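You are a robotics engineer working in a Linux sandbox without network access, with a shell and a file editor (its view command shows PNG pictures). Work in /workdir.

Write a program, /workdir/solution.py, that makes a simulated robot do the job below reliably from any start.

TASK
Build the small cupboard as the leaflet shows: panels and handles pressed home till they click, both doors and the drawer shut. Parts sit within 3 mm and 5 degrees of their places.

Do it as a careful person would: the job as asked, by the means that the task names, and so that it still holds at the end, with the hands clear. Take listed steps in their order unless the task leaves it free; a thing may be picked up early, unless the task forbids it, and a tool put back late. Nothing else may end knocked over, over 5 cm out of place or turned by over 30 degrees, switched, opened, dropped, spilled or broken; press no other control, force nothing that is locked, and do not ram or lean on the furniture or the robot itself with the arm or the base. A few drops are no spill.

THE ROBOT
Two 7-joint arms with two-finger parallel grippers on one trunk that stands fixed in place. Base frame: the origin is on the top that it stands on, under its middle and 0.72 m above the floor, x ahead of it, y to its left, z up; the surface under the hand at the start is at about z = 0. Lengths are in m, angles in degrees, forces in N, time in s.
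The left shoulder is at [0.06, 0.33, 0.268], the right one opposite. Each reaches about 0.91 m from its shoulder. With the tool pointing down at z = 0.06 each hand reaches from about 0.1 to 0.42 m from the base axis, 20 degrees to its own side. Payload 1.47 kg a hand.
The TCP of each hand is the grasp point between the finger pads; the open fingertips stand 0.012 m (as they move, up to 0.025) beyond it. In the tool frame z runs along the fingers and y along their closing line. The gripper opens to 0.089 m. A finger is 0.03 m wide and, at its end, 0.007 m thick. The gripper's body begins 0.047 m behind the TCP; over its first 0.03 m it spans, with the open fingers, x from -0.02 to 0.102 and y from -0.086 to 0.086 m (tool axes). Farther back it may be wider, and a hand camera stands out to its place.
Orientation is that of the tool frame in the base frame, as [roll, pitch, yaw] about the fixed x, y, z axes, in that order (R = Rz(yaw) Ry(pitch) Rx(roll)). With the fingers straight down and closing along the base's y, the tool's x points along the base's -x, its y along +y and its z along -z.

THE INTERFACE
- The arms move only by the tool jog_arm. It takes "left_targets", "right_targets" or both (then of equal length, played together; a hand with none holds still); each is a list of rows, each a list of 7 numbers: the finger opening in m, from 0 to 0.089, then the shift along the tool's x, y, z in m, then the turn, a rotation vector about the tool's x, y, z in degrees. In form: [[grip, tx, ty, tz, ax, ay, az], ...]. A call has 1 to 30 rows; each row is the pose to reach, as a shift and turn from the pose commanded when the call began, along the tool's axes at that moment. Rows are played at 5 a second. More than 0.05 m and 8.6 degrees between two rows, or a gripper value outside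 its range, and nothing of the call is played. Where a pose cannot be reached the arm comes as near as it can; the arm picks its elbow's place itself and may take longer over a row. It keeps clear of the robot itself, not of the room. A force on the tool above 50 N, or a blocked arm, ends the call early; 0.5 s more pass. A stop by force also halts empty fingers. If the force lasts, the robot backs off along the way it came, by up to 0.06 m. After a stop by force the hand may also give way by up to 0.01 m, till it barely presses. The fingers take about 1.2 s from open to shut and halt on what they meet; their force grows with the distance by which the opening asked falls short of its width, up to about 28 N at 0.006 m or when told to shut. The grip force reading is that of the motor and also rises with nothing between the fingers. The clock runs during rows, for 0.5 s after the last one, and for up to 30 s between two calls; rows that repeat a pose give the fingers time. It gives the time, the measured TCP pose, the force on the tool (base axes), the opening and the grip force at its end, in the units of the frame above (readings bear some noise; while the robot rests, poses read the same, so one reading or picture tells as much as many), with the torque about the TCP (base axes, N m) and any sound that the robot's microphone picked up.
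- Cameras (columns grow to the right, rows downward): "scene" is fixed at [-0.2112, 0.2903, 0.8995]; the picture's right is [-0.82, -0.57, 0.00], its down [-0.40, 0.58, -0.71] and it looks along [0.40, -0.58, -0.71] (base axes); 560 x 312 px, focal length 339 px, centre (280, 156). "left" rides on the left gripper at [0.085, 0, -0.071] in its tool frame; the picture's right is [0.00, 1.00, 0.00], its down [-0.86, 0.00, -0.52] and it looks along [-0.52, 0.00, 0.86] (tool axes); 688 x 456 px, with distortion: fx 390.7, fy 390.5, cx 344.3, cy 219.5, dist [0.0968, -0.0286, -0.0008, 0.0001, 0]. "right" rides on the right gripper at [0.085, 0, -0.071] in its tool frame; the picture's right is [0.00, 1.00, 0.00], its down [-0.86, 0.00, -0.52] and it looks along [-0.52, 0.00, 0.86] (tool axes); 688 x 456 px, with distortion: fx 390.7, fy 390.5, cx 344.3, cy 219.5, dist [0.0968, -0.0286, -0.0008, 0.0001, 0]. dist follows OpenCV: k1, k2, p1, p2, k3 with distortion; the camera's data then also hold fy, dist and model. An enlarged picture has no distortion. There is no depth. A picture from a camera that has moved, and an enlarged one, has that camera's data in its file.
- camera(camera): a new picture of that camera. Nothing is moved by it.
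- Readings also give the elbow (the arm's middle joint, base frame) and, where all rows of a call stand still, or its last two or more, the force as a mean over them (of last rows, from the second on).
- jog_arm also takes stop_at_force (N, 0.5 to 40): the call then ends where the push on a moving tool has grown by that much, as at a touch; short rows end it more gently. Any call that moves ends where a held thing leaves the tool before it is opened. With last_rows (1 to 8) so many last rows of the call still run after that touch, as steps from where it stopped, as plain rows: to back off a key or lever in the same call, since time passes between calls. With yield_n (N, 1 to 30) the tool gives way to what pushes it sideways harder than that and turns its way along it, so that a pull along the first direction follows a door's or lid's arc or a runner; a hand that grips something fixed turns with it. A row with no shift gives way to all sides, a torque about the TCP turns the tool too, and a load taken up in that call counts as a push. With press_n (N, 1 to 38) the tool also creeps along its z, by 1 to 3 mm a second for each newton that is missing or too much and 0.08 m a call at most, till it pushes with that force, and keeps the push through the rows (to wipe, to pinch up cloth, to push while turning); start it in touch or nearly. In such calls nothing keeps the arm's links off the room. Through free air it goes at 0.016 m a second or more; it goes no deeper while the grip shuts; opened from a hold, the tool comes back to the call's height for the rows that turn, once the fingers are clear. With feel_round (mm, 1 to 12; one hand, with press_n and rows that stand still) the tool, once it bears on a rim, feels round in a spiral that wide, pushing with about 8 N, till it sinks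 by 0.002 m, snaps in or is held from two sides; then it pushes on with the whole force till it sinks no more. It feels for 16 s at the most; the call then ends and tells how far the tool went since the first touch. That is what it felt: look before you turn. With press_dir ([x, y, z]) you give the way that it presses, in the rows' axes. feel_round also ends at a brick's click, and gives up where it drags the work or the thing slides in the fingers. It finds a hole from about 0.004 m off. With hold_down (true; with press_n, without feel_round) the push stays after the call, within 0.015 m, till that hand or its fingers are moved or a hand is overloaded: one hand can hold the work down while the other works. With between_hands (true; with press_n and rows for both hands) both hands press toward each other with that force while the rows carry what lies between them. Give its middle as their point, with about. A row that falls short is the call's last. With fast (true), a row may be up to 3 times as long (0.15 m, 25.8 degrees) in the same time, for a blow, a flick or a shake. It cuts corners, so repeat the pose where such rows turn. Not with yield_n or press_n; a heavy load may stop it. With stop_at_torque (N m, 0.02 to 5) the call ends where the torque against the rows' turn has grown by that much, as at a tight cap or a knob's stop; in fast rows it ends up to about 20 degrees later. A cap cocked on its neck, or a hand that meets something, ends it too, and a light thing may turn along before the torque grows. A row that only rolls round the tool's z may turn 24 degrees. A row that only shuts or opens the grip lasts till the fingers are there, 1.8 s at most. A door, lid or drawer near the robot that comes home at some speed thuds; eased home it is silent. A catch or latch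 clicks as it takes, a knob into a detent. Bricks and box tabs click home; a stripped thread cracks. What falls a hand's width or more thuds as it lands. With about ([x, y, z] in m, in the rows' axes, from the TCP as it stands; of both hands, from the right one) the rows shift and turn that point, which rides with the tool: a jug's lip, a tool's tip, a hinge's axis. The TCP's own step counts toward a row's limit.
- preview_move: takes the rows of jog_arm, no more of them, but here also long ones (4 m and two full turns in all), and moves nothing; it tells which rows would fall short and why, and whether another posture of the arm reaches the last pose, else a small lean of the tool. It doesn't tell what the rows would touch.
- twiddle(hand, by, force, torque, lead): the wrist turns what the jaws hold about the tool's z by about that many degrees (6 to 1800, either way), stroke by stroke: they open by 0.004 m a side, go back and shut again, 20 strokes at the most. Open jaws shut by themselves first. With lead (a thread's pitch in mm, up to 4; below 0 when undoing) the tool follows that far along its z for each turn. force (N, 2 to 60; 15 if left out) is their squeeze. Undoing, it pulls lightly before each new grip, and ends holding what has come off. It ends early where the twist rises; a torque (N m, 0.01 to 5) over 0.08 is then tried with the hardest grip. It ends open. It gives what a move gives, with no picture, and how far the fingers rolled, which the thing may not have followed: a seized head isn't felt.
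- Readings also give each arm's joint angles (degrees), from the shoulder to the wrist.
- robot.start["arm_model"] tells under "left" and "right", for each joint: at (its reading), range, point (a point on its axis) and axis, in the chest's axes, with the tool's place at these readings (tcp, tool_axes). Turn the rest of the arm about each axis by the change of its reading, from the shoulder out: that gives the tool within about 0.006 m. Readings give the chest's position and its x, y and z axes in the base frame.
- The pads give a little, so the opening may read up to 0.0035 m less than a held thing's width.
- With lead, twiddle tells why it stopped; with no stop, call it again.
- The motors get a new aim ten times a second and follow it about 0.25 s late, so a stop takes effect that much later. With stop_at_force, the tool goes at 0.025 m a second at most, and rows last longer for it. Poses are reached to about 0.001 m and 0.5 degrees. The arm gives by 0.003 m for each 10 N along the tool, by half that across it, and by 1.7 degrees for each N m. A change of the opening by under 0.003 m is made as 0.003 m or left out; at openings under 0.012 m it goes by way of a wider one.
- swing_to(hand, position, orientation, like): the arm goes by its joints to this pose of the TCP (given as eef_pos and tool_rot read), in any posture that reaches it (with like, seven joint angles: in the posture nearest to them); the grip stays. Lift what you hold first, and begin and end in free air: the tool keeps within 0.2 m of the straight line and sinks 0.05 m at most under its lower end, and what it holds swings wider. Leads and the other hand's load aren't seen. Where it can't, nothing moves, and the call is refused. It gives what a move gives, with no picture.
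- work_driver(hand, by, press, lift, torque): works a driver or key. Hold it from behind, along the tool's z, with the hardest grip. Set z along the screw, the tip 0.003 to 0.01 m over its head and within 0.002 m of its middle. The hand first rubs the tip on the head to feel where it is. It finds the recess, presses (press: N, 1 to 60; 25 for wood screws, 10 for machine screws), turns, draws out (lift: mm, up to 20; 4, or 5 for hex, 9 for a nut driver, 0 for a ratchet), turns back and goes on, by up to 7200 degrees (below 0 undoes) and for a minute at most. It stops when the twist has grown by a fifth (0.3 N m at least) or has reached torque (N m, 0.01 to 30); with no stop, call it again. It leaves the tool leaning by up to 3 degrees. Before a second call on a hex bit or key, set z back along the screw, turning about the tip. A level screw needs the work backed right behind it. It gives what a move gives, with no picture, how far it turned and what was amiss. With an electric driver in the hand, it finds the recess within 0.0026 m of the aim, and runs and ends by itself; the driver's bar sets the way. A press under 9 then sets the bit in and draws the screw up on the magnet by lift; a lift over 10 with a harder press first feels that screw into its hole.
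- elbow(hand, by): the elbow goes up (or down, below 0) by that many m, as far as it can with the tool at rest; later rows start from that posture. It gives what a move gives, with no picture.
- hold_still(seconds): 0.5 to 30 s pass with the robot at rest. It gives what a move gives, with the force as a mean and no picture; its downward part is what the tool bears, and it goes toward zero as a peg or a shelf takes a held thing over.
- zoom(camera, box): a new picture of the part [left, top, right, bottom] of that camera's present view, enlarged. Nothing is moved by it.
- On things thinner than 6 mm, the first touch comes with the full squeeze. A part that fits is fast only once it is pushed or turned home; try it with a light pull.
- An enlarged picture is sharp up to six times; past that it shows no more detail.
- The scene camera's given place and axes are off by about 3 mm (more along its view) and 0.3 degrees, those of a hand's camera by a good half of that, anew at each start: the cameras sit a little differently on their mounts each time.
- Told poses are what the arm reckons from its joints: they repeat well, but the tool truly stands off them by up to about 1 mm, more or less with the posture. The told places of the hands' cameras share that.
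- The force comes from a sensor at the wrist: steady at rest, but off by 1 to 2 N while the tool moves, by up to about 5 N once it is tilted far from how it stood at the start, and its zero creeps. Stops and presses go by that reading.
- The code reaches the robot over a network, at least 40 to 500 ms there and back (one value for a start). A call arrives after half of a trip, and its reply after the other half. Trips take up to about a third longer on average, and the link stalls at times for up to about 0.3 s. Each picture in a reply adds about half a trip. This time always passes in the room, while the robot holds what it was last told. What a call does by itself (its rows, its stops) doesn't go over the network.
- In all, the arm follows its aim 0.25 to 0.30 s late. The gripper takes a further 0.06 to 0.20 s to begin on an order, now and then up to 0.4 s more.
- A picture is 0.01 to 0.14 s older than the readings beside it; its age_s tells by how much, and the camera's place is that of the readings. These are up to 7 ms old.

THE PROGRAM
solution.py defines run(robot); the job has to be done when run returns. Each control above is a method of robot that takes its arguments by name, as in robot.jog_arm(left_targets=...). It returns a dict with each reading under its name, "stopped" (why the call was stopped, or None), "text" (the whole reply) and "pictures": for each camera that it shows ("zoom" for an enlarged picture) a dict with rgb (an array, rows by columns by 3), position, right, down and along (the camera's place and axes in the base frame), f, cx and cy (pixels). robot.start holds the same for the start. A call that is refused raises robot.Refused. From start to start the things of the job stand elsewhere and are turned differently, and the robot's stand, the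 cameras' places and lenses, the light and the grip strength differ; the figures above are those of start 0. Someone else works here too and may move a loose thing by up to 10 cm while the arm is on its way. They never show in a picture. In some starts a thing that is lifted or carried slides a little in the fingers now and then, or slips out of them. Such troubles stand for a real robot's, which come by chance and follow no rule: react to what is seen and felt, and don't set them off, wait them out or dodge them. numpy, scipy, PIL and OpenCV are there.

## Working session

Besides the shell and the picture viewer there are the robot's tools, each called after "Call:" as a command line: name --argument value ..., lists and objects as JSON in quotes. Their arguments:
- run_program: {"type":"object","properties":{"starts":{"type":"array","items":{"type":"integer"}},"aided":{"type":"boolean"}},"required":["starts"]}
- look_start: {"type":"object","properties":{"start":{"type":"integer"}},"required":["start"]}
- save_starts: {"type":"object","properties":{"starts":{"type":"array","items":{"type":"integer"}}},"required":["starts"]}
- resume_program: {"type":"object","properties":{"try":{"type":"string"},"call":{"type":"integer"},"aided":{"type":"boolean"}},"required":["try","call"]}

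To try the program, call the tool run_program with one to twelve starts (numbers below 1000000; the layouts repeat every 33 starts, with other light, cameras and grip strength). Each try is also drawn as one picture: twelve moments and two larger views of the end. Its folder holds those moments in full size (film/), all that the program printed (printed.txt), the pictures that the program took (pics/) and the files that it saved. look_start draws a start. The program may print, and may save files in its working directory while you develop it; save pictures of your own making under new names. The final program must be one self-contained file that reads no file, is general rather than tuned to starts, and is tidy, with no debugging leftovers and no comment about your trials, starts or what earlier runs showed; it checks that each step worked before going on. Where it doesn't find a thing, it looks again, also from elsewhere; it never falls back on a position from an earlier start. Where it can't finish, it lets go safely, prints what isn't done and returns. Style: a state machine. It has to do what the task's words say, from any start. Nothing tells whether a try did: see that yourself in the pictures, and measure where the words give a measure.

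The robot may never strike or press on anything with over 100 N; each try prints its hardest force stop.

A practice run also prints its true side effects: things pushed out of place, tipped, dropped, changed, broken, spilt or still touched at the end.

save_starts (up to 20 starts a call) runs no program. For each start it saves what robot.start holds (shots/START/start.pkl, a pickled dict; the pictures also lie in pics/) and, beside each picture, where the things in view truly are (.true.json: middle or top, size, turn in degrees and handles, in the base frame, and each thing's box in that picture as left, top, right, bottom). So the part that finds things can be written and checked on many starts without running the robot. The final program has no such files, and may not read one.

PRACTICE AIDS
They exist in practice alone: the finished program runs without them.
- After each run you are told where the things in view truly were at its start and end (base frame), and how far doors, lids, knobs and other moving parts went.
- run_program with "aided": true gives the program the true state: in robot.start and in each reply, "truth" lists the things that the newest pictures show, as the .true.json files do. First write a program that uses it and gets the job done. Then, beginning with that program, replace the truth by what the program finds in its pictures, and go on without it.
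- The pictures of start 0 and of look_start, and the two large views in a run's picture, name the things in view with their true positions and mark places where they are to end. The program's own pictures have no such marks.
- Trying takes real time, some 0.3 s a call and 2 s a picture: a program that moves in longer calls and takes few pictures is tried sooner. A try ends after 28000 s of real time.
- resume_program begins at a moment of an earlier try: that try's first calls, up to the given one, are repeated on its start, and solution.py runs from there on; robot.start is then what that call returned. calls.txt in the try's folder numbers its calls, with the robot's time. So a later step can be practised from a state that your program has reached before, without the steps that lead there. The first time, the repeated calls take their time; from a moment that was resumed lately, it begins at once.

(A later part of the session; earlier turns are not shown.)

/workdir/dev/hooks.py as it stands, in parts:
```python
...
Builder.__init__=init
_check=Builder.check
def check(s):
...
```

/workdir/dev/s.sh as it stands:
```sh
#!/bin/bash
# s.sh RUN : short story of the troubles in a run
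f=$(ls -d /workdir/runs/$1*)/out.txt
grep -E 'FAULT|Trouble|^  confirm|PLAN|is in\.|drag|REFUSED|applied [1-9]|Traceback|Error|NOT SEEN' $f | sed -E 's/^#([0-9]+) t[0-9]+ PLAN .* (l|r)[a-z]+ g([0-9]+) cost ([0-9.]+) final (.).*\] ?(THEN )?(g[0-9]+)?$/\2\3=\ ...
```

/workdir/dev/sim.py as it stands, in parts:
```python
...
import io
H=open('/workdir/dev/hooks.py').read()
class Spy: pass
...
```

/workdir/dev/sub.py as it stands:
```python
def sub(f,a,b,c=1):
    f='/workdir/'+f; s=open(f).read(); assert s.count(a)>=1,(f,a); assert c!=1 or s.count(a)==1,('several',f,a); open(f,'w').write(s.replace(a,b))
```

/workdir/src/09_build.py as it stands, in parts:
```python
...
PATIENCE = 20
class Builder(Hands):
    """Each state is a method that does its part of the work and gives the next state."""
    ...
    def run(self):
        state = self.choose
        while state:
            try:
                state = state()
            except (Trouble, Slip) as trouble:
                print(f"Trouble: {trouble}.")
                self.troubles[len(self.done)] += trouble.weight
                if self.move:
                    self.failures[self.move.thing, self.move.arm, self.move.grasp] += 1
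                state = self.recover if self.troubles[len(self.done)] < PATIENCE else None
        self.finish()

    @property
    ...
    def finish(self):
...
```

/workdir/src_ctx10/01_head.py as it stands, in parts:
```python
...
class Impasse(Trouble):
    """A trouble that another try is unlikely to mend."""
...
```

Call:
run_program --starts '[309,311,312,314,317,318,304,301,306,303,299,298]' --aided true

```text
start 309: the program ran to its end; ended at 1294 s after 738 calls; force stops 0; side effects: none; picture: runs/037_start309/film.png
truly, at the start (base frame, m): small cupboard plinth middle [0.29, -0.087, 0.014], turned 177.0 degrees; left small pink door middle [0.373, 0.298, 0.065], turned -77.0 degrees; right small pink door middle [0.402, 0.177, 0.065], turned -77.0 degrees; small drawer middle [0.514, -0.501, 0.027], turned -112.0 degrees; tall back panel middle [0.495, 0.263, 0.066], turned -77.0 degrees; tall side panel middle [0.427, 0.31, 0.066], turned -167.0 degrees; tall side panel middle [0.455, 0.19, 0.066], turned -167.0 degrees; door handle middle [0.209, -0.452, 0.009], turned 37.0 degrees; small cupboard shelf middle [0.224, -0.332, 0.015], turned 5.0 degrees; low back panel middle [0.334, 0.225, 0.044], turned -77.0 degrees; low side panel middle [0.266, 0.272, 0.044], turned -167.0 degrees; low side panel middle [0.295, 0.152, 0.044], turned -167.0 degrees; small cupboard top middle [0.44, -0.278, 0.016], turned -108.0 degrees; carrying handle middle [0.306, -0.545, 0.008], turned 83.0 degrees; small cupboard leaflet middle [0.665, -0.088, 0.133], turned -89.0 degrees; packing insert middle [0.388, 0.237, 0.014], turned -77.0 degrees
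truly, at the end (base frame, m): small cupboard plinth middle [0.287, -0.087, 0.014], turned 178.0 degrees; left small pink door middle [0.332, -0.035, 0.071], turned 177.0 degrees; right small pink door middle [0.246, -0.032, 0.071], turned 178.0 degrees; small drawer middle [0.288, -0.071, 0.17], turned 178.0 degrees; tall back panel middle [0.285, -0.139, 0.072], turned -2.0 degrees; tall side panel middle [0.205, -0.084, 0.072], turned 178.0 degrees; tall side panel middle [0.369, -0.09, 0.072], turned 178.0 degrees; door handle middle [0.263, -0.025, 0.112], turned 178.0 degrees; door handle middle [0.315, -0.027, 0.112], turned 178.0 degrees; small cupboard shelf middle [0.287, -0.087, 0.137], turned 178.0 degrees; low back panel middle [0.285, -0.139, 0.171], turned -2.0 degrees; low side panel middle [0.205, -0.084, 0.171], turned 178.0 degrees; small cupboard top middle [0.287, -0.087, 0.214], turned 178.0 degrees; carrying handle middle [0.287, -0.087, 0.243], turned 178.0 degrees
in 14 troubles 1 The cupboard is built. calls 732 clock 1294 real 2260 cpu 102 views 56

start 311: the program ran to its end; ended at 1013 s after 561 calls; force stops 0; side effects: none; picture: runs/037_start311/film.png
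truly, at the start (base frame, m): small cupboard plinth middle [0.219, -0.035, 0.014], turned 165.0 degrees; left small pink door middle [0.3, 0.325, 0.065], turned -73.0 degrees; right small pink door middle [0.336, 0.207, 0.065], turned -73.0 degrees; small drawer middle [0.59, -0.451, 0.027], turned -141.0 degrees; tall back panel middle [0.423, 0.298, 0.066], turned -73.0 degrees; tall side panel middle [0.353, 0.341, 0.066], turned -163.0 degrees; tall side panel middle [0.389, 0.222, 0.066], turned -163.0 degrees; door handle middle [0.447, -0.47, 0.009], turned 69.0 degrees; door handle middle [0.125, -0.201, 0.009], turned 127.0 degrees; small cupboard shelf middle [0.276, -0.236, 0.015], turned -93.0 degrees; low back panel middle [0.265, 0.25, 0.044], turned -73.0 degrees; low side panel middle [0.195, 0.294, 0.044], turned -163.0 degrees; low side panel middle [0.231, 0.175, 0.044], turned -163.0 degrees; small cupboard top middle [0.429, -0.196, 0.016], turned -90.0 degrees; carrying handle middle [0.279, -0.376, 0.008], turned -9.0 degrees; small cupboard leaflet middle [0.651, 0.02, 0.133], turned -90.0 degrees
truly, at the end (base frame, m): small cupboard plinth middle [0.216, -0.034, 0.014], turned 166.0 degrees; left small pink door middle [0.271, 0.008, 0.071], turned 165.0 degrees; right small pink door middle [0.187, 0.028, 0.071], turned 166.0 degrees; small drawer middle [0.219, -0.018, 0.17], turned 166.0 degrees; tall back panel middle [0.203, -0.084, 0.072], turned -14.0 degrees; tall side panel middle [0.136, -0.013, 0.072], turned 166.0 degrees; tall side panel middle [0.295, -0.054, 0.072], turned 166.0 degrees; door handle middle [0.205, 0.031, 0.112], turned 166.0 degrees; door handle middle [0.256, 0.019, 0.112], turned 165.0 degrees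; small cupboard shelf middle [0.216, -0.034, 0.137], turned 166.0 degrees; low side panel middle [0.136, -0.013, 0.171], turned -14.0 degrees; low side panel middle [0.295, -0.054, 0.171], turned 166.0 degrees; small cupboard top middle [0.216, -0.034, 0.214], turned 166.0 degrees; carrying handle middle [0.216, -0.034, 0.243], turned 166.0 degrees
in 14 troubles 0 The cupboard is built. calls 561 clock 1014 real 1781 cpu 89 views 51

start 312: the program ran to its end; ended at 1056 s after 577 calls; force stops 0; side effects: none; picture: runs/037_start312/film.png
truly, at the start (base frame, m): small cupboard plinth middle [0.413, -0.278, 0.014], turned -1.0 degrees; left small pink door middle [0.272, 0.062, 0.065], turned -110.0 degrees; right small pink door middle [0.23, -0.055, 0.065], turned -110.0 degrees; small drawer middle [0.44, -0.767, 0.027], turned 176.0 degrees; tall back panel middle [0.355, -0.033, 0.066], turned -110.0 degrees; tall side panel middle [0.323, 0.043, 0.066], turned 160.0 degrees; tall side panel middle [0.282, -0.073, 0.066], turned 160.0 degrees; door handle middle [0.221, -0.266, 0.009], turned -54.0 degrees; door handle middle [0.152, -0.633, 0.009], turned 69.0 degrees; small cupboard shelf middle [0.212, -0.511, 0.015], turned -8.0 degrees; low back panel middle [0.199, 0.022, 0.044], turned -110.0 degrees; low side panel middle [0.168, 0.099, 0.044], turned 160.0 degrees; low side panel middle [0.127, -0.018, 0.044], turned 160.0 degrees; small cupboard top middle [0.425, -0.52, 0.016], turned 68.0 degrees; carrying handle middle [0.116, -0.783, 0.008], turned -106.0 degrees; packing insert middle [0.251, 0.003, 0.014], turned -110.0 degrees
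truly, at the end (base frame, m): small cupboard plinth middle [0.412, -0.278, 0.014], turned -1.0 degrees; left small pink door middle [0.369, -0.33, 0.071], turned 0.0 degrees; right small pink door middle [0.455, -0.331, 0.071], turned -1.0 degrees; small drawer middle [0.412, -0.293, 0.17], turned -1.0 degrees; tall back panel middle [0.413, -0.226, 0.072], turned 179.0 degrees; tall side panel middle [0.33, -0.277, 0.072], turned 179.0 degrees; door handle middle [0.386, -0.338, 0.112], turned 0.0 degrees; door handle middle [0.438, -0.339, 0.112], turned -1.0 degrees; small cupboard shelf middle [0.412, -0.278, 0.137], turned -1.0 degrees; low back panel middle [0.413, -0.226, 0.171], turned -1.0 degrees; low side panel middle [0.33, -0.277, 0.171], turned 179.0 degrees; small cupboard top middle [0.412, -0.278, 0.214], turned -1.0 degrees; carrying handle middle [0.412, -0.278, 0.243], turned -1.0 degrees
in 14 troubles 2 The cupboard is built. calls 577 clock 1056 real 1893 cpu 123 views 66

start 314: the program ran to its end; ended at 1238 s after 613 calls; force stops 0; side effects: none; picture: runs/037_start314/film.png
truly, at the start (base frame, m): small cupboard plinth middle [0.461, -0.142, 0.014], turned -80.0 degrees; left small pink door middle [0.225, 0.176, 0.065], turned -83.0 degrees; right small pink door middle [0.241, 0.053, 0.065], turned -83.0 degrees; small drawer middle [0.48, -0.617, 0.027], turned 159.0 degrees; tall back panel middle [0.342, 0.128, 0.066], turned -83.0 degrees; tall side panel middle [0.28, 0.182, 0.066], turned -173.0 degrees; tall side panel middle [0.295, 0.059, 0.066], turned -173.0 degrees; door handle middle [0.07, -0.487, 0.009], turned 144.0 degrees; door handle middle [0.179, -0.501, 0.009], turned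 -150.0 degrees; small cupboard shelf middle [0.244, -0.319, 0.015], turned -74.0 degrees; low back panel middle [0.179, 0.107, 0.044], turned -83.0 degrees; low side panel middle [0.116, 0.162, 0.044], turned -173.0 degrees; low side panel middle [0.132, 0.039, 0.044], turned -173.0 degrees; small cupboard top middle [0.435, -0.403, 0.016], turned -89.0 degrees; carrying handle middle [0.296, -0.487, 0.008], turned -89.0 degrees; small cupboard leaflet middle [0.664, -0.211, 0.133], turned -91.0 degrees
truly, at the end (base frame, m): small cupboard plinth middle [0.458, -0.14, 0.014], turned -80.0 degrees; left small pink door middle [0.397, -0.107, 0.071], turned -80.0 degrees; right small pink door middle [0.413, -0.192, 0.071], turned -80.0 degrees; small drawer middle [0.442, -0.142, 0.17], turned -80.0 degrees; tall back panel middle [0.509, -0.131, 0.072], turned -80.0 degrees; tall side panel middle [0.443, -0.059, 0.072], turned -80.0 degrees; door handle middle [0.402, -0.177, 0.112], turned -80.0 degrees; door handle middle [0.393, -0.125, 0.112], turned -80.0 degrees; small cupboard shelf middle [0.458, -0.14, 0.137], turned -80.0 degrees; small cupboard top middle [0.458, -0.14, 0.214], turned -80.0 degrees; carrying handle middle [0.458, -0.14, 0.243], turned -80.0 degrees
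in 14 troubles 2 The cupboard is built. calls 613 clock 1238 real 2153 cpu 102 views 63

start 317: the program ran to its end; ended at 1211 s after 626 calls; force stops 0; side effects: none; picture: runs/037_start317/film.png
truly, at the start (base frame, m): small cupboard plinth middle [0.314, -0.249, 0.014], turned -39.0 degrees; left small pink door middle [0.38, 0.066, 0.065], turned -88.0 degrees; right small pink door middle [0.383, -0.058, 0.065], turned -88.0 degrees; small drawer middle [0.408, -0.777, 0.027], turned -82.0 degrees; tall back panel middle [0.491, 0.008, 0.066], turned -88.0 degrees; tall side panel middle [0.434, 0.068, 0.066], turned -178.0 degrees; tall side panel middle [0.438, -0.056, 0.066], turned -178.0 degrees; door handle middle [0.106, -0.47, 0.009], turned -84.0 degrees; door handle middle [0.032, -0.758, 0.009], turned -2.0 degrees; small cupboard shelf middle [0.266, -0.493, 0.015], turned -101.0 degrees; low back panel middle [0.326, 0.002, 0.044], turned -88.0 degrees; low side panel middle [0.27, 0.063, 0.044], turned -178.0 degrees; low side panel middle [0.273, -0.061, 0.044], turned -178.0 degrees; small cupboard top middle [0.436, -0.519, 0.016], turned 98.0 degrees; carrying handle middle [0.11, -0.678, 0.008], turned 150.0 degrees; packing insert middle [0.381, 0.004, 0.014], turned -88.0 degrees
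truly, at the end (base frame, m): small cupboard plinth middle [0.304, -0.25, 0.014], turned 4.0 degrees; left small pink door middle [0.265, -0.307, 0.071], turned 3.0 degrees; right small pink door middle [0.351, -0.301, 0.071], turned 4.0 degrees; small drawer middle [0.305, -0.265, 0.17], turned 4.0 degrees; tall back panel middle [0.301, -0.199, 0.072], turned 4.0 degrees; tall side panel middle [0.386, -0.245, 0.072], turned -176.0 degrees; tall side panel middle [0.222, -0.256, 0.072], turned -176.0 degrees; door handle middle [0.282, -0.314, 0.112], turned 4.0 degrees; door handle middle [0.334, -0.309, 0.112], turned 4.0 degrees; small cupboard shelf middle [0.304, -0.25, 0.137], turned 4.0 degrees; low side panel middle [0.222, -0.256, 0.171], turned -176.0 degrees; small cupboard top middle [0.304, -0.25, 0.214], turned 4.0 degrees; carrying handle middle [0.304, -0.25, 0.243], turned 4.0 degrees
in 14 troubles 0 The cupboard is built. calls 626 clock 1211 real 2167 cpu 95 views 53

start 318: the program ran to its end; ended at 1340 s after 651 calls; force stops 0; side effects: none; picture: runs/037_start318/film.png
truly, at the start (base frame, m): small cupboard plinth middle [0.192, -0.015, 0.014], turned -1.0 degrees; left small pink door middle [0.313, 0.311, 0.065], turned -91.0 degrees; right small pink door middle [0.311, 0.187, 0.065], turned -91.0 degrees; small drawer middle [0.541, -0.489, 0.027], turned 105.0 degrees; tall back panel middle [0.422, 0.247, 0.066], turned -91.0 degrees; tall side panel middle [0.368, 0.31, 0.066], turned 179.0 degrees; tall side panel middle [0.366, 0.186, 0.066], turned 179.0 degrees; door handle middle [0.172, -0.419, 0.009], turned -149.0 degrees; door handle middle [0.157, -0.266, 0.009], turned -142.0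 degrees; small cupboard shelf middle [0.366, -0.258, 0.015], turned -166.0 degrees; low back panel middle [0.257, 0.25, 0.044], turned -91.0 degrees; low side panel middle [0.203, 0.313, 0.044], turned 179.0 degrees; low side panel middle [0.201, 0.189, 0.044], turned 179.0 degrees; small cupboard top middle [0.402, -0.095, 0.016], turned 176.0 degrees; carrying handle middle [0.128, -0.161, 0.008], turned -46.0 degrees; small cupboard leaflet middle [0.614, -0.068, 0.133], turned -90.0 degrees
truly, at the end (base frame, m): small cupboard plinth middle [0.19, -0.013, 0.014], turned -1.0 degrees; left small pink door middle [0.147, -0.066, 0.071], turned 0.0 degrees; right small pink door middle [0.233, -0.067, 0.071], turned 0.0 degrees; small drawer middle [0.189, -0.029, 0.17], turned 0.0 degrees; tall back panel middle [0.191, 0.039, 0.072], turned 179.0 degrees; tall side panel middle [0.272, -0.014, 0.072], turned 179.0 degrees; tall side panel middle [0.108, -0.013, 0.072], turned 179.0 degrees; door handle middle [0.216, -0.075, 0.112], turned 0.0 degrees; door handle middle [0.164, -0.073, 0.112], turned 0.0 degrees; small cupboard shelf middle [0.19, -0.013, 0.137], turned -1.0 degrees; low side panel middle [0.272, -0.014, 0.171], turned 179.0 degrees; low side panel middle [0.108, -0.013, 0.171], turned 179.0 degrees; small cupboard top middle [0.19, -0.013, 0.214], turned -1.0 degrees; carrying handle middle [0.19, -0.013, 0.243], turned -1.0 degrees
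in 14 troubles 0 The cupboard is built. calls 650 clock 1340 real 2322 cpu 101 views 53

start 304: the program ran to its end; ended at 1206 s after 636 calls; force stops 0; side effects: none; picture: runs/037_start304/film.png
truly, at the start (base frame, m): small cupboard plinth middle [0.279, 0.104, 0.014], turned 173.0 degrees; left small pink door middle [0.371, 0.396, 0.065], turned -97.0 degrees; right small pink door middle [0.357, 0.273, 0.065], turned -97.0 degrees; small drawer middle [0.586, -0.331, 0.027], turned 84.0 degrees; tall back panel middle [0.473, 0.322, 0.066], turned -97.0 degrees; tall side panel middle [0.426, 0.39, 0.066], turned 173.0 degrees; tall side panel middle [0.411, 0.266, 0.066], turned 173.0 degrees; door handle middle [0.467, -0.264, 0.009], turned -69.0 degrees; door handle middle [0.371, -0.429, 0.009], turned -155.0 degrees; small cupboard shelf middle [0.174, -0.118, 0.015], turned 175.0 degrees; low back panel middle [0.309, 0.341, 0.044], turned -97.0 degrees; low side panel middle [0.262, 0.409, 0.044], turned 173.0 degrees; low side panel middle [0.247, 0.286, 0.044], turned 173.0 degrees; small cupboard top middle [0.392, -0.09, 0.016], turned -15.0 degrees; carrying handle middle [0.197, -0.338, 0.008], turned 115.0 degrees; packing insert middle [0.364, 0.334, 0.014], turned -97.0 degrees
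truly, at the end (base frame, m): small cupboard plinth middle [0.281, 0.106, 0.014], turned 172.0 degrees; left small pink door middle [0.33, 0.153, 0.071], turned 173.0 degrees; right small pink door middle [0.245, 0.164, 0.071], turned 172.0 degrees; small drawer middle [0.281, 0.122, 0.17], turned 172.0 degrees; tall back panel middle [0.274, 0.055, 0.072], turned 172.0 degrees; tall side panel middle [0.199, 0.117, 0.072], turned -7.0 degrees; tall side panel middle [0.362, 0.096, 0.072], turned 172.0 degrees; door handle middle [0.314, 0.163, 0.112], turned 173.0 degrees; door handle middle [0.263, 0.169, 0.112], turned 172.0 degrees; small cupboard shelf middle [0.281, 0.106, 0.137], turned 173.0 degrees; low back panel middle [0.274, 0.055, 0.171], turned 172.0 degrees; small cupboard top middle [0.281, 0.106, 0.214], turned 173.0 degrees; carrying handle middle [0.281, 0.106, 0.243], turned 173.0 degrees
in 14 troubles 4 The cupboard is built. calls 636 clock 1206 real 2084 cpu 149 views 58

start 301: the program ran to its end; ended at 1083 s after 568 calls; force stops 0; side effects: none; picture: runs/037_start301/film.png
truly, at the start (base frame, m): small cupboard plinth middle [0.243, 0.127, 0.014], turned -90.0 degrees; left small pink door middle [0.282, 0.498, 0.065], turned -67.0 degrees; right small pink door middle [0.33, 0.384, 0.065], turned -67.0 degrees; small drawer middle [0.467, -0.322, 0.027], turned 26.0 degrees; tall back panel middle [0.407, 0.484, 0.066], turned -67.0 degrees; tall side panel middle [0.333, 0.52, 0.066], turned -157.0 degrees; tall side panel middle [0.381, 0.405, 0.066], turned -157.0 degrees; door handle middle [0.315, -0.424, 0.009], turned -160.0 degrees; door handle middle [0.196, -0.297, 0.009], turned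 44.0 degrees; small cupboard shelf middle [0.222, -0.109, 0.015], turned -81.0 degrees; low back panel middle [0.255, 0.42, 0.044], turned -67.0 degrees; low side panel middle [0.181, 0.456, 0.044], turned -157.0 degrees; low side panel middle [0.229, 0.341, 0.044], turned -157.0 degrees; small cupboard top middle [0.408, -0.104, 0.016], turned -83.0 degrees; carrying handle middle [0.292, -0.315, 0.008], turned -75.0 degrees; folded green t-shirt middle [0.317, 0.794, 0.034], turned -89.0 degrees
truly, at the end (base frame, m): small cupboard plinth middle [0.239, 0.129, 0.014], turned -71.0 degrees; left small pink door middle [0.175, 0.152, 0.071], turned -71.0 degrees; right small pink door middle [0.203, 0.071, 0.071], turned -71.0 degrees; small drawer middle [0.224, 0.124, 0.17], turned -71.0 degrees; tall back panel middle [0.288, 0.146, 0.072], turned 109.0 degrees; tall side panel middle [0.266, 0.052, 0.072], turned 109.0 degrees; tall side panel middle [0.212, 0.207, 0.072], turned -70.0 degrees; door handle middle [0.191, 0.085, 0.112], turned -71.0 degrees; door handle middle [0.173, 0.134, 0.112], turned -71.0 degrees; small cupboard shelf middle [0.239, 0.129, 0.137], turned -71.0 degrees; low back panel middle [0.288, 0.146, 0.171], turned -71.0 degrees; low side panel middle [0.266, 0.052, 0.171], turned 109.0 degrees; low side panel middle [0.212, 0.207, 0.171], turned -70.0 degrees; small cupboard top middle [0.239, 0.129, 0.214], turned -71.0 degrees; carrying handle middle [0.239, 0.129, 0.243], turned 109.0 degrees
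in 14 troubles 0 The cupboard is built. calls 568 clock 1083 real 1887 cpu 98 views 53

start 306: the program ran to its end; ended at 1006 s after 542 calls; force stops 0; side effects: none; picture: runs/037_start306/film.png
truly, at the start (base frame, m): small cupboard plinth middle [0.284, -0.267, 0.014], turned 14.0 degrees; left small pink door middle [0.249, 0.049, 0.065], turned -72.0 degrees; right small pink door middle [0.288, -0.069, 0.065], turned -72.0 degrees; small drawer middle [0.483, -0.673, 0.027], turned -7.0 degrees; tall back panel middle [0.372, 0.024, 0.066], turned -72.0 degrees; tall side panel middle [0.301, 0.066, 0.066], turned -162.0 degrees; tall side panel middle [0.34, -0.052, 0.066], turned -162.0 degrees; door handle middle [0.256, -0.412, 0.009], turned 130.0 degrees; door handle middle [0.092, -0.723, 0.009], turned -50.0 degrees; small cupboard shelf middle [0.051, -0.532, 0.015], turned -28.0 degrees; low back panel middle [0.216, -0.028, 0.044], turned -72.0 degrees; low side panel middle [0.144, 0.014, 0.044], turned -162.0 degrees; low side panel middle [0.183, -0.104, 0.044], turned -162.0 degrees; small cupboard top middle [0.284, -0.576, 0.016], turned 78.0 degrees; carrying handle middle [0.306, -0.851, 0.008], turned 35.0 degrees; packing insert middle [0.268, -0.01, 0.014], turned -72.0 degrees
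truly, at the end (base frame, m): small cupboard plinth middle [0.335, -0.272, 0.014], turned 14.0 degrees; left small pink door middle [0.306, -0.334, 0.071], turned 14.0 degrees; right small pink door middle [0.389, -0.313, 0.071], turned 15.0 degrees; small drawer middle [0.338, -0.286, 0.17], turned 14.0 degrees; tall back panel middle [0.322, -0.221, 0.072], turned 14.0 degrees; tall side panel middle [0.414, -0.252, 0.072], turned 15.0 degrees; tall side panel middle [0.255, -0.292, 0.072], turned -166.0 degrees; door handle middle [0.324, -0.337, 0.112], turned 14.0 degrees; door handle middle [0.375, -0.325, 0.112], turned 14.0 degrees; small cupboard shelf middle [0.335, -0.272, 0.137], turned 14.0 degrees; low back panel middle [0.322, -0.221, 0.171], turned -166.0 degrees; low side panel middle [0.255, -0.292, 0.171], turned 14.0 degrees; small cupboard top middle [0.335, -0.272, 0.214], turned 14.0 degrees; carrying handle middle [0.335, -0.272, 0.243], turned -166.0 degrees
in 14 troubles 0 The cupboard is built. calls 542 clock 1006 real 1817 cpu 99 views 51

start 303: the program ran to its end; ended at 1323 s after 700 calls; force stops 0; side effects: none; picture: runs/037_start303/film.png
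truly, at the start (base frame, m): small cupboard plinth middle [0.418, -0.249, 0.014], turned -155.0 degrees; left small pink door middle [0.226, 0.051, 0.065], turned -88.0 degrees; right small pink door middle [0.23, -0.073, 0.065], turned -88.0 degrees; small drawer middle [0.459, -0.78, 0.027], turned -48.0 degrees; tall back panel middle [0.338, -0.007, 0.066], turned -88.0 degrees; tall side panel middle [0.281, 0.053, 0.066], turned -178.0 degrees; tall side panel middle [0.285, -0.071, 0.066], turned -178.0 degrees; door handle middle [0.218, -0.802, 0.009], turned 108.0 degrees; door handle middle [0.223, -0.698, 0.009], turned -135.0 degrees; small cupboard shelf middle [0.147, -0.502, 0.015], turned -72.0 degrees; low back panel middle [0.173, -0.013, 0.044], turned -88.0 degrees; low side panel middle [0.116, 0.047, 0.044], turned -178.0 degrees; low side panel middle [0.12, -0.077, 0.044], turned -178.0 degrees; small cupboard top middle [0.445, -0.512, 0.016], turned -66.0 degrees; carrying handle middle [0.307, -0.692, 0.008], turned 107.0 degrees; small cupboard leaflet middle [0.661, -0.282, 0.133], turned -90.0 degrees
truly, at the end (base frame, m): small cupboard plinth middle [0.408, -0.252, 0.014], turned -154.0 degrees; left small pink door middle [0.423, -0.185, 0.071], turned -154.0 degrees; right small pink door middle [0.346, -0.223, 0.071], turned -154.0 degrees; small drawer middle [0.4, -0.238, 0.17], turned -154.0 degrees; tall side panel middle [0.334, -0.288, 0.072], turned 26.0 degrees; door handle middle [0.358, -0.209, 0.112], turned -154.0 degrees; door handle middle [0.404, -0.186, 0.112], turned -154.0 degrees; small cupboard shelf middle [0.408, -0.252, 0.137], turned -154.0 degrees; low side panel middle [0.334, -0.288, 0.171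], turned 26.0 degrees; small cupboard top middle [0.408, -0.252, 0.214], turned -154.0 degrees; carrying handle middle [0.408, -0.252, 0.243], turned -154.0 degrees
in 14 troubles 1 The cupboard is built. calls 700 clock 1323 real 2313 cpu 103 views 56

start 299: the program ran to its end; ended at 1429 s after 720 calls; force stops 0; side effects: none; picture: runs/037_start299/film.png
truly, at the start (base frame, m): small cupboard plinth middle [0.352, 0.123, 0.014], turned -179.0 degrees; left small pink door middle [0.311, 0.48, 0.065], turned -63.0 degrees; right small pink door middle [0.368, 0.369, 0.065], turned -63.0 degrees; small drawer middle [0.548, -0.344, 0.027], turned -52.0 degrees; tall back panel middle [0.438, 0.474, 0.066], turned -63.0 degrees; tall side panel middle [0.36, 0.505, 0.066], turned -153.0 degrees; tall side panel middle [0.417, 0.394, 0.066], turned -153.0 degrees; door handle middle [0.211, -0.444, 0.009], turned -127.0 degrees; door handle middle [0.218, -0.382, 0.009], turned 25.0 degrees; small cupboard shelf middle [0.235, -0.207, 0.015], turned -159.0 degrees; low back panel middle [0.29, 0.399, 0.044], turned -63.0 degrees; low side panel middle [0.213, 0.43, 0.044], turned -153.0 degrees; low side panel middle [0.27, 0.319, 0.044], turned -153.0 degrees; small cupboard top middle [0.475, -0.125, 0.016], turned -91.0 degrees; carrying handle middle [0.323, -0.05, 0.008], turned 29.0 degrees; packing insert middle [0.34, 0.424, 0.014], turned -63.0 degrees
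truly, at the end (base frame, m): small cupboard plinth middle [0.354, 0.122, 0.014], turned -179.0 degrees; left small pink door middle [0.397, 0.176, 0.071], turned 180.0 degrees; right small pink door middle [0.311, 0.174, 0.071], turned -180.0 degrees; small drawer middle [0.354, 0.138, 0.17], turned -179.0 degrees; tall back panel middle [0.354, 0.07, 0.072], turned 1.0 degrees; tall side panel middle [0.272, 0.121, 0.072], turned 1.0 degrees; tall side panel middle [0.436, 0.123, 0.072], turned -180.0 degrees; door handle middle [0.328, 0.182, 0.112], turned -180.0 degrees; door handle middle [0.38, 0.183, 0.112], turned 180.0 degrees; small cupboard shelf middle [0.354, 0.122, 0.137], turned -179.0 degrees; low back panel middle [0.354, 0.07, 0.171], turned 0.0 degrees; low side panel middle [0.272, 0.121, 0.171], turned 1.0 degrees; small cupboard top middle [0.354, 0.122, 0.214], turned -179.0 degrees; carrying handle middle [0.354, 0.122, 0.243], turned -180.0 degrees
in 14 troubles 2 The cupboard is built. calls 716 clock 1428 real 2436 cpu 164 views 70

start 298: the program ran to its end; ended at 984 s after 540 calls; force stops 0; side effects: none; picture: runs/037_start298/film.png
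truly, at the start (base frame, m): small cupboard plinth middle [0.336, -0.254, 0.014], turned 34.0 degrees; left small pink door middle [0.228, 0.064, 0.065], turned -96.0 degrees; right small pink door middle [0.214, -0.059, 0.065], turned -96.0 degrees; small drawer middle [0.412, -0.751, 0.027], turned -69.0 degrees; tall back panel middle [0.33, -0.01, 0.066], turned -96.0 degrees; tall side panel middle [0.282, 0.058, 0.066], turned 174.0 degrees; tall side panel middle [0.268, -0.065, 0.066], turned 174.0 degrees; door handle middle [0.239, -0.698, 0.009], turned -83.0 degrees; door handle middle [0.488, -0.525, 0.009], turned 21.0 degrees; small cupboard shelf middle [0.154, -0.502, 0.015], turned 91.0 degrees; low back panel middle [0.166, 0.009, 0.044], turned -96.0 degrees; low side panel middle [0.118, 0.076, 0.044], turned 174.0 degrees; low side panel middle [0.104, -0.047, 0.044], turned 174.0 degrees; small cupboard top middle [0.347, -0.461, 0.016], turned -91.0 degrees; carrying handle middle [0.149, -0.828, 0.008], turned 148.0 degrees; packing insert middle [0.221, 0.002, 0.014], turned -96.0 degrees
truly, at the end (base frame, m): small cupboard plinth middle [0.336, -0.253, 0.014], turned 35.0 degrees; left small pink door middle [0.331, -0.321, 0.071], turned 35.0 degrees; right small pink door middle [0.402, -0.272, 0.071], turned 35.0 degrees; small drawer middle [0.344, -0.266, 0.17], turned 35.0 degrees; tall back panel middle [0.307, -0.21, 0.072], turned -145.0 degrees; tall side panel middle [0.269, -0.299, 0.072], turned -145.0 degrees; door handle middle [0.392, -0.288, 0.112], turned 35.0 degrees; door handle middle [0.349, -0.317, 0.112], turned 35.0 degrees; small cupboard shelf middle [0.336, -0.253, 0.137], turned 35.0 degrees; low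 back panel middle [0.306, -0.21, 0.171], turned -145.0 degrees; low side panel middle [0.269, -0.3, 0.171], turned 35.0 degrees; small cupboard top middle [0.336, -0.253, 0.214], turned 35.0 degrees; carrying handle middle [0.336, -0.253, 0.243], turned -146.0 degrees
in 14 troubles 0 The cupboard is built. calls 540 clock 984 real 1771 cpu 89 views 52
```

```bash
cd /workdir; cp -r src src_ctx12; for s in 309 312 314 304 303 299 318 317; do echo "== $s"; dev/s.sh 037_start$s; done
```

```text
== 309
l3F [tall back, tall side, tall side, left door, right door, door handle, door handle] r3F  REFUSED swing_to it found no way there; nothing moved [ 50 -37 -20 137 90 4 -47,  54 -33 -35 144 159 -64 -63, 'run', 'bring', 'bring', 'travel', '<genexpr>']  REFUSED swing_to it found no way there; nothing moved [ 62 -37 -18 135 53 26 -58,  78 -45 -36 130 107 -14 -74, 'run', 'bring', 'bring', 'travel', '<genexpr>']  REFUSED swing_to it found no way there; nothing moved [ 45 -28 0 141 0 66 -41,  137 -62 -42 112 114 -48 -144, 'run', 'bring', 'bring', 'travel', '<genexpr>']  REFUSED swing_to it found no way there; nothing moved [101 -54 -23 162 42 5 -90,  129 -54 -46 140 86 -40 -127, 'run', 'bring', 'bring', 'travel', '<genexpr>']  REFUSED swing_to it found no way there; nothing moved [ 94 -46 -18 143 53 16 -102,  142 -65 -37 144 107 -34 -163, 'run', 'bring', 'bring', 'travel', '<genexpr>']  REFUSED swing_to it found no way there; nothing moved [ 45 -28 0 141 0 66 -41,  161 -69 -34 124 102 -50 -175, 'run', 'bring', 'bring', 'travel', '<genexpr>'] !right arm falls short of its goal. l5F [shelf, low back, low side, low side, top] r15> r3F [carrying handle, drawer] 
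== 312
r0F slid 8.9 [tall back, tall side, tall side, left door] r3F slid 4.5 [right door, door handle, door handle] r3F !shelf slipped out. @True(348,-414,11 t6) err [0.2 1. ] -0.0 tilt 7/7 r3F [shelf] r0F !low back slipped out. @True(216,-37,13 t0) err [-0.4 0. ] 0.5 l3F [low back, low side, low side, top] r12> r0F [carrying handle, drawer] 
== 314
l3F [tall back, tall side, tall side, left door, right door, door handle, door handle, shelf, low back, low side, low side] r0F !fingers missed the top. r3F [top] r12> r0F !carrying handle slipped out. @True(457,-139,230 t0) err [-1.7 -0.5] 0.3 r3F [carrying handle, drawer] 
== 304
l0F [tall back, tall side] l0F slid 4.6 [tall side, left door, right door, door handle, door handle, shelf] l0F slid 4.0 [low back] r0F slid 4.4 [low side, low side] l3F slid 2.2 [top] l17> !left arm falls short of its goal. l13> !left arm falls short of its goal. l17> !left arm falls short of its goal. l13> !left arm falls short of its goal. r15> l3F [carrying handle, drawer] 
== 303
r0F slid 15.1 [tall back, tall side, tall side, left door, right door, door handle, door handle] r1F !shelf slipped out. @True(148,-499,-1 t0) err [-1.9 -1.2] -0.1 r5F slid 4.7 [shelf, low back, low side, low side, top] r15> r3F [carrying handle, drawer] 
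== 299
l3F [tall back, tall side, tall side, left door, right door] l6F  REFUSED swing_to it found no way there; nothing moved [ 48 14 1 96 0 57 -22, 68 60 2 37 22 80 91, 'run', 'bring', 'bring', 'travel', '<genexpr>'] !door handle slipped out. @True(430,-259,18 t180) err [-1.3 1.9] -0.6 tilt 180/180 l62> r56>  REFUSED swing_to it found no way there; nothing moved [ 89 12 0 117 -35 94 146,  81 0 2 125 -27 79 -40, 'run', 'lay_over', 'put_down', 'travel', '<genexpr>', door handle, door handle] l0F !shelf slipped out. @True(236,-207,0 t0) err [-2.2 1.1] 0.1 l0F [shelf, low back, low side] r4F  REFUSED swing_to it found no way there; nothing moved [66 31 0 65 0 91 25,  72 64 0 40 19 57 127, 'run', 'bring', 'bring', 'travel', '<genexpr>', low side, top] l15>  REFUSED swing_to it found no way there; nothing moved [ 65 40 0 43 -117 153 -27,  59 22 1 81 -58 105 -61, 'run', 'lay_over', 'put_down', 'travel', '<genexpr>', carrying handle, drawer] 
== 318
r0F [tall back, tall side, tall side, left door, right door, door handle] r5F  REFUSED swing_to it found no way there; nothing moved [ 40 -29 -10 147 53 20 24,  23 -30 -19 148 107 -20 -7, 'run', 'bring', 'bring', 'travel', '<genexpr>', door handle, shelf, low back, low side, low side, top] l13> r0F [carrying handle, drawer] 
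== 317
l3F [tall back] l3F slid 11.2 [tall side, tall side, left door] r3F slid 5.6 [right door, door handle, door handle, shelf, low back, low side] r0F slid 5.8 [low side, top] r15> r0F [carrying handle] r9> r3F [drawer] 
```

```bash
cd /workdir; grep -n -A14 "PLAN shelf right" runs/037_start309/out.txt | cut -c1-230 | head -40; grep -n -A4 "PLAN carrying" runs/037_start304/out.txt | cut -c1-200 | head -40
```

```text
140:#305 t587 PLAN shelf right g3 cost 2.4 final True q [ 97 -63 -75 171 108 -66  -6] -> [ 46 -22   0 149   0  53 -41]
141-  v36 r observe shelf [ 0.6 -0.3  0. ] [0. 0. 0.] q0.86 err [0.9 0.7] 0.7 
142-   REFUSED swing_to it found no way there; nothing moved [ 50 -37 -20 137  90   4 -47] [ 54 -33 -35 144 159 -64 -63] ['run', 'bring', 'bring', 'travel', '<genexpr>']
143-   REFUSED swing_to it found no way there; nothing moved [ 62 -37 -18 135  53  26 -58] [ 78 -45 -36 130 107 -14 -74] ['run', 'bring', 'bring', 'travel', '<genexpr>']
144-   REFUSED swing_to it found no way there; nothing moved [ 45 -28   0 141   0  66 -41] [ 137  -62  -42  112  114  -48 -144] ['run', 'bring', 'bring', 'travel', '<genexpr>']
145-   REFUSED swing_to it found no way there; nothing moved [101 -54 -23 162  42   5 -90] [ 129  -54  -46  140   86  -40 -127] ['run', 'bring', 'bring', 'travel', '<genexpr>']
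146-   REFUSED swing_to it found no way there; nothing moved [  94  -46  -18  143   53   16 -102] [ 142  -65  -37  144  107  -34 -163] ['run', 'bring', 'bring', 'travel', '<genexpr>']
147-   REFUSED swing_to it found no way there; nothing moved [ 45 -28   0 141   0  66 -41] [ 161  -69  -34  124  102  -50 -175] ['run', 'bring', 'bring', 'travel', '<genexpr>']
148-Trouble: the right arm falls short of its goal.
149-   #329 r put_down z103.0 F[ 2.2 -0.5 -1.2] w12.8 row 4: F 
150-#331 t649 PLAN shelf left g5 cost 2.5 final True q [ 75  41   0  98  13  16 -21] -> [ 66  21   0  96 -10  84 157]
151-  v37 l observe cupboard [1.1 0.2 0. ] [ 0.   0.  -0.2] q0.91 err [ 0.2 -0.7] -0.4 
152-#339 t666 PLAN shelf left g5 cost 2.3 final True q [ 75  41   0  98  13  16 -21] -> [ 66  21   0  96 -10  84 157]
153-  v38 l observe shelf [-4.8  0.8  0. ] [ 0.   0.  -1.1] q0.98 err [-0.6  0.9] -0.4 
154-   #353 l sound z188.6 F[-0.5 -0.1 -0.1] w12.1  
228:#450 t839 PLAN carrying handle left g17 cost 4.5 final False q [ 76  42   0  99 -17  13  27] -> [ 84  32   0 106 -49 127  56]
229-  v48 l observe carrying handle [-1.6  0.3 -2.3] [ 0.  -0.3 -0. ] q0.85 err [0.5 0. ] 0.2 tilt 98/97 
230-Trouble: the left arm falls short of its goal.
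231:#460 t865 PLAN carrying handle left g13 cost 4.6 final False q [  76   42    0   99  -17   13 -151] -> [-12  12   0 137  52 116 -69]
232-  v49 l observe carrying handle [-0.5 -0.   0. ] [-0.   0.1  0. ] q0.87 err [0.1 0. ] 0.1 tilt 98/97 
233-Trouble: the left arm falls short of its goal.
234:#470 t891 PLAN carrying handle left g17 cost 5.0 final False q [ 76  42   0  99 -17  13  28] -> [ 84  32   0 106 -49 127  56]
235-  v50 l observe carrying handle [ 0.6 -0.   0. ] [-0.  -0.1 -0. ] q0.87 err [0.7 0. ] 0.1 tilt 98/97 
236-Trouble: the left arm falls short of its goal.
237:#480 t918 PLAN carrying handle left g13 cost 5.1 final False q [  76   42    0   99  -17   13 -151] -> [-12  12   0 137  52 116 -69]
238-  v51 l observe carrying handle [-0.5  0.  -0. ] [0.  0.1 0. ] q0.87 err [0.2 0. ] 0.1 tilt 98/97 
239-Trouble: the left arm falls short of its goal.
240:#490 t946 PLAN carrying handle right g15 cost 5.8 final False q [ 96 -43 -75 172 113 -46 -29] -> [-10  43  45 160 -52 -81  61]
241-  v52 r observe carrying handle [ 1.3  0.1 -0.7] [0.  0.1 0. ] q0.87 err [1.5 0.1] -0.1 tilt 98/97 
242-   #512 r put_down z258.6 F[-0.3  0.5 -0.5] w12.1  
243-   #513 r put_down z244.5 F[0.2 0.6 0.7] w12.1 row 11: F 
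244:#515 t1007 PLAN carrying handle left g3 cost 0.1 final True q [ 50 -25   0 135   0  69  43] -> [ 45 -32   0 138   0  73  37]
245-  v53 l observe carrying handle [-0.5  2.4  0. ] [0.  0.  0.2] q0.93 err [ 1.1 -0.3] -0.4 
246-   #531 l sound z287.3 F[ 0.1 -0.4 -0.8] w12.1  
247-   #532 l sound z281.5 F[ 0.  -0.2  0. ] w12.1 row 6: F 
248-      sounded -0.1 applied 0.0
```

```bash
cd /workdir; cat > /tmp/e.py <<'EOF'
exec(open('/workdir/dev/sub.py').read())
sub('src/09_build.py','''            except (Trouble, Slip) as trouble:
                print(f"Trouble: {trouble}.")
                self.troubles[len(self.done)] += trouble.weight
                if self.move:
                    self.failures[self.move.thing, self.move.arm, self.move.grasp] += 1
                state = self.recover if self.troubles[len(self.done)] < PATIENCE else None
        self.finish()
''','''            except Exception as trouble:
                state = self.stumble(trouble)
        self.finish()

    def stumble(self, trouble):
        """Books a trouble against the step and its grasp, and gives up after too many."""
        print(f"Trouble: {trouble}.")
        self.troubles[len(self.done)] += getattr(trouble, "weight", Impasse.weight)
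        if self.move:
            self.failures[self.move.thing, self.move.arm, self.move.grasp] += 1
        return self.recover if self.troubles[len(self.done)] < PATIENCE else None
''')
sub('dev/hooks.py','''_check=Builder.check''','''_stumble=Builder.stumble
def stumble(s,t):
    if not isinstance(t,(Trouble,Slip)): traceback.print_exc(file=sys.stdout)
    return _stumble(s,t)
Builder.stumble=stumble
_check=Builder.check''')
EOF
python /tmp/e.py; awk 'length>120{print FILENAME": "FNR": "length}' src/*.py; which pyflakes flake8 pylint ruff; python -m pyflakes --version; python -m pycodestyle --version; sed -n 1,60p dev/t13.py
```

```text
src/04_parts.py: 104: 123
src/05_vision.py: 178: 122
src/05_vision.py: 349: 121
src/08_plan.py: 152: 124
src/08_plan.py: 182: 122
src/08_plan.py: 234: 123
src/09_build.py: 439: 123
src/09_build.py: 501: 121
# offline feasibility of all steps on all layouts
exec(open('/workdir/dev/dv.py').read())
from layouts import truth
import os
def alltruth(s):
    T={}
    for t in truth(s): T[(t['name'],tuple(t['centre']))]=t
    for d in glob.glob('/workdir/runs/01[45]_*'):
        if int(d.split('start')[1])%33==s:
            for x in pickle.load(open(d+'/survey.pkl','rb')):
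                for t in x[3] or []: T.setdefault((t['name'],tuple(t['centre'])),t)
    return list(T.values())
def world_of(s):
    W=Planner(FakeRobot(s)); W.floor=.15; TT=alltruth(s); names={'small cupboard plinth':PLINTH,'small cupboard shelf':SHELF,'small cupboard top':TOP,'small drawer':DRAWER,'door handle':CLIP,'carrying handle':HANDLE,'packing insert':INSERT,'small cupboard leaflet':LEAFLET}
    for t in TT:
        k=names.get(t['name'])
        if k is None: continue
        T=tpose(t)
        if k is DRAWER: T=T@mm(0,-42.4)
        if k is CLIP: T=T@mm(0,7.5)
        if k is HANDLE: T=T@mm(0,20,10.25)@turn('x',97.2)
        if k is LEAFLET: T=T@mm(0,-96)@LEAFLET_REST
        if any(o.kind is k and gap(o.pose,T)[0]<.01 for o in W.things) or sum(o.kind is k for o in W.things)>(k is CLIP): continue
        W.things.append(Thing(k,T))
    g=lambda k:next((t for t in W.things if t.kind is k),None)
    if g(INSERT) is None:
        a,b=[np.array(next(t for t in TT if t['name']==n)['centre']) for n in('tall back panel','low back panel')]; u=unit((a-b)[:2])
        W.things.append(Thing(INSERT,flat(*(a[:2]-.11*u),np.degrees(np.arctan2(u[1],u[0]))-90)))
    W.insert,W.cupboard=g(INSERT),g(PLINTH)
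    if W.insert is None or W.cupboard is None: return None
    if g(LEAFLET) is None:
        xs=max(t.corners[:,0].max() for t in W.things if abs(t.middle[1]-W.cupboard.middle[1])<.3)
        W.things.append(Thing(LEAFLET,flat(min(.57,max(.51,xs+.02)),W.cupboard.middle[1],-90)@LEAFLET_REST))
    W.things+=[Thing(k,W.insert.pose@p,p) for k,p in POCKETS]
    W.fixed=np.vstack([TABLE,solids_of(box((810,1300),2000,(0,2000)))])
    grid=ground((-0.3,-1.1),(1.1,0.9),CELL); ymin=min(t.corners[:,1].min() for t in W.things)-.03
    W.bare=grid,np.uint8((grid[...,0]>.1)&(grid[...,0]<.55)&(grid[...,1]>ymin)&(grid[...,1]<W.insert.middle[1]+.25))
    return W
if __name__=='__main__':
  for s in map(int,sys.argv[1:]) if sys.argv[1:] else range(33):
    W=world_of(s)
    if W is None: print(s,'incomplete'); continue
    out=f'{s:2d} P {W.cupboard.pose[0,3]:.2f},{W.cupboard.pose[1,3]:.2f},{yaw_of(W.cupboard.pose):.0f}: '; members=[(PLINTH,np.eye(4))]; t0=time.time()
    for st in steps_of_leaflet():
        th=next((t for t in W.things if t.kind is st.kind),None)
        if th is None: out+='? '
        else:
            try:
                for k in range(4):
                    m=W.plan(th,st); out+=m.arm.side[0].upper()+('%.0f'%(m.grasp.cost*10) if m.grasp.cost else '')+(' ' if m.final else '>'); W.cupboard.seen_by=m.arm
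                    if m.final: break
                    m.thing.pose=m.goal; out+='(cup %s)'%show(m.goal)[:-10] if m.thing is W.cupboard else ''
            except Trouble as e: out+=f'[{st.kind.name} here={len(W.holds(th,th.pose))} seat={[len(h) for p,h in W.seats(th,st)]}] '
            W.things.remove(th)
        members.append((st.kind,st.seat)); W.cupboard.kind=assembly(members)
    print(out,'%.0fs'%(time.time()-t0),flush=True)which: no pyflakes in (/usr/local/sbin:/usr/local/bin:/usr/sbin:/usr/bin:/sbin:/bin)
which: no flake8 in (/usr/local/sbin:/usr/local/bin:/usr/sbin:/usr/bin:/sbin:/bin)
which: no pylint in (/usr/local/sbin:/usr/local/bin:/usr/sbin:/usr/bin:/sbin:/bin)
which: no ruff in (/usr/local/sbin:/usr/local/bin:/usr/sbin:/usr/bin:/sbin:/bin)
python3.13: No module named pyflakes
python3.13: No module named pycodestyle
```

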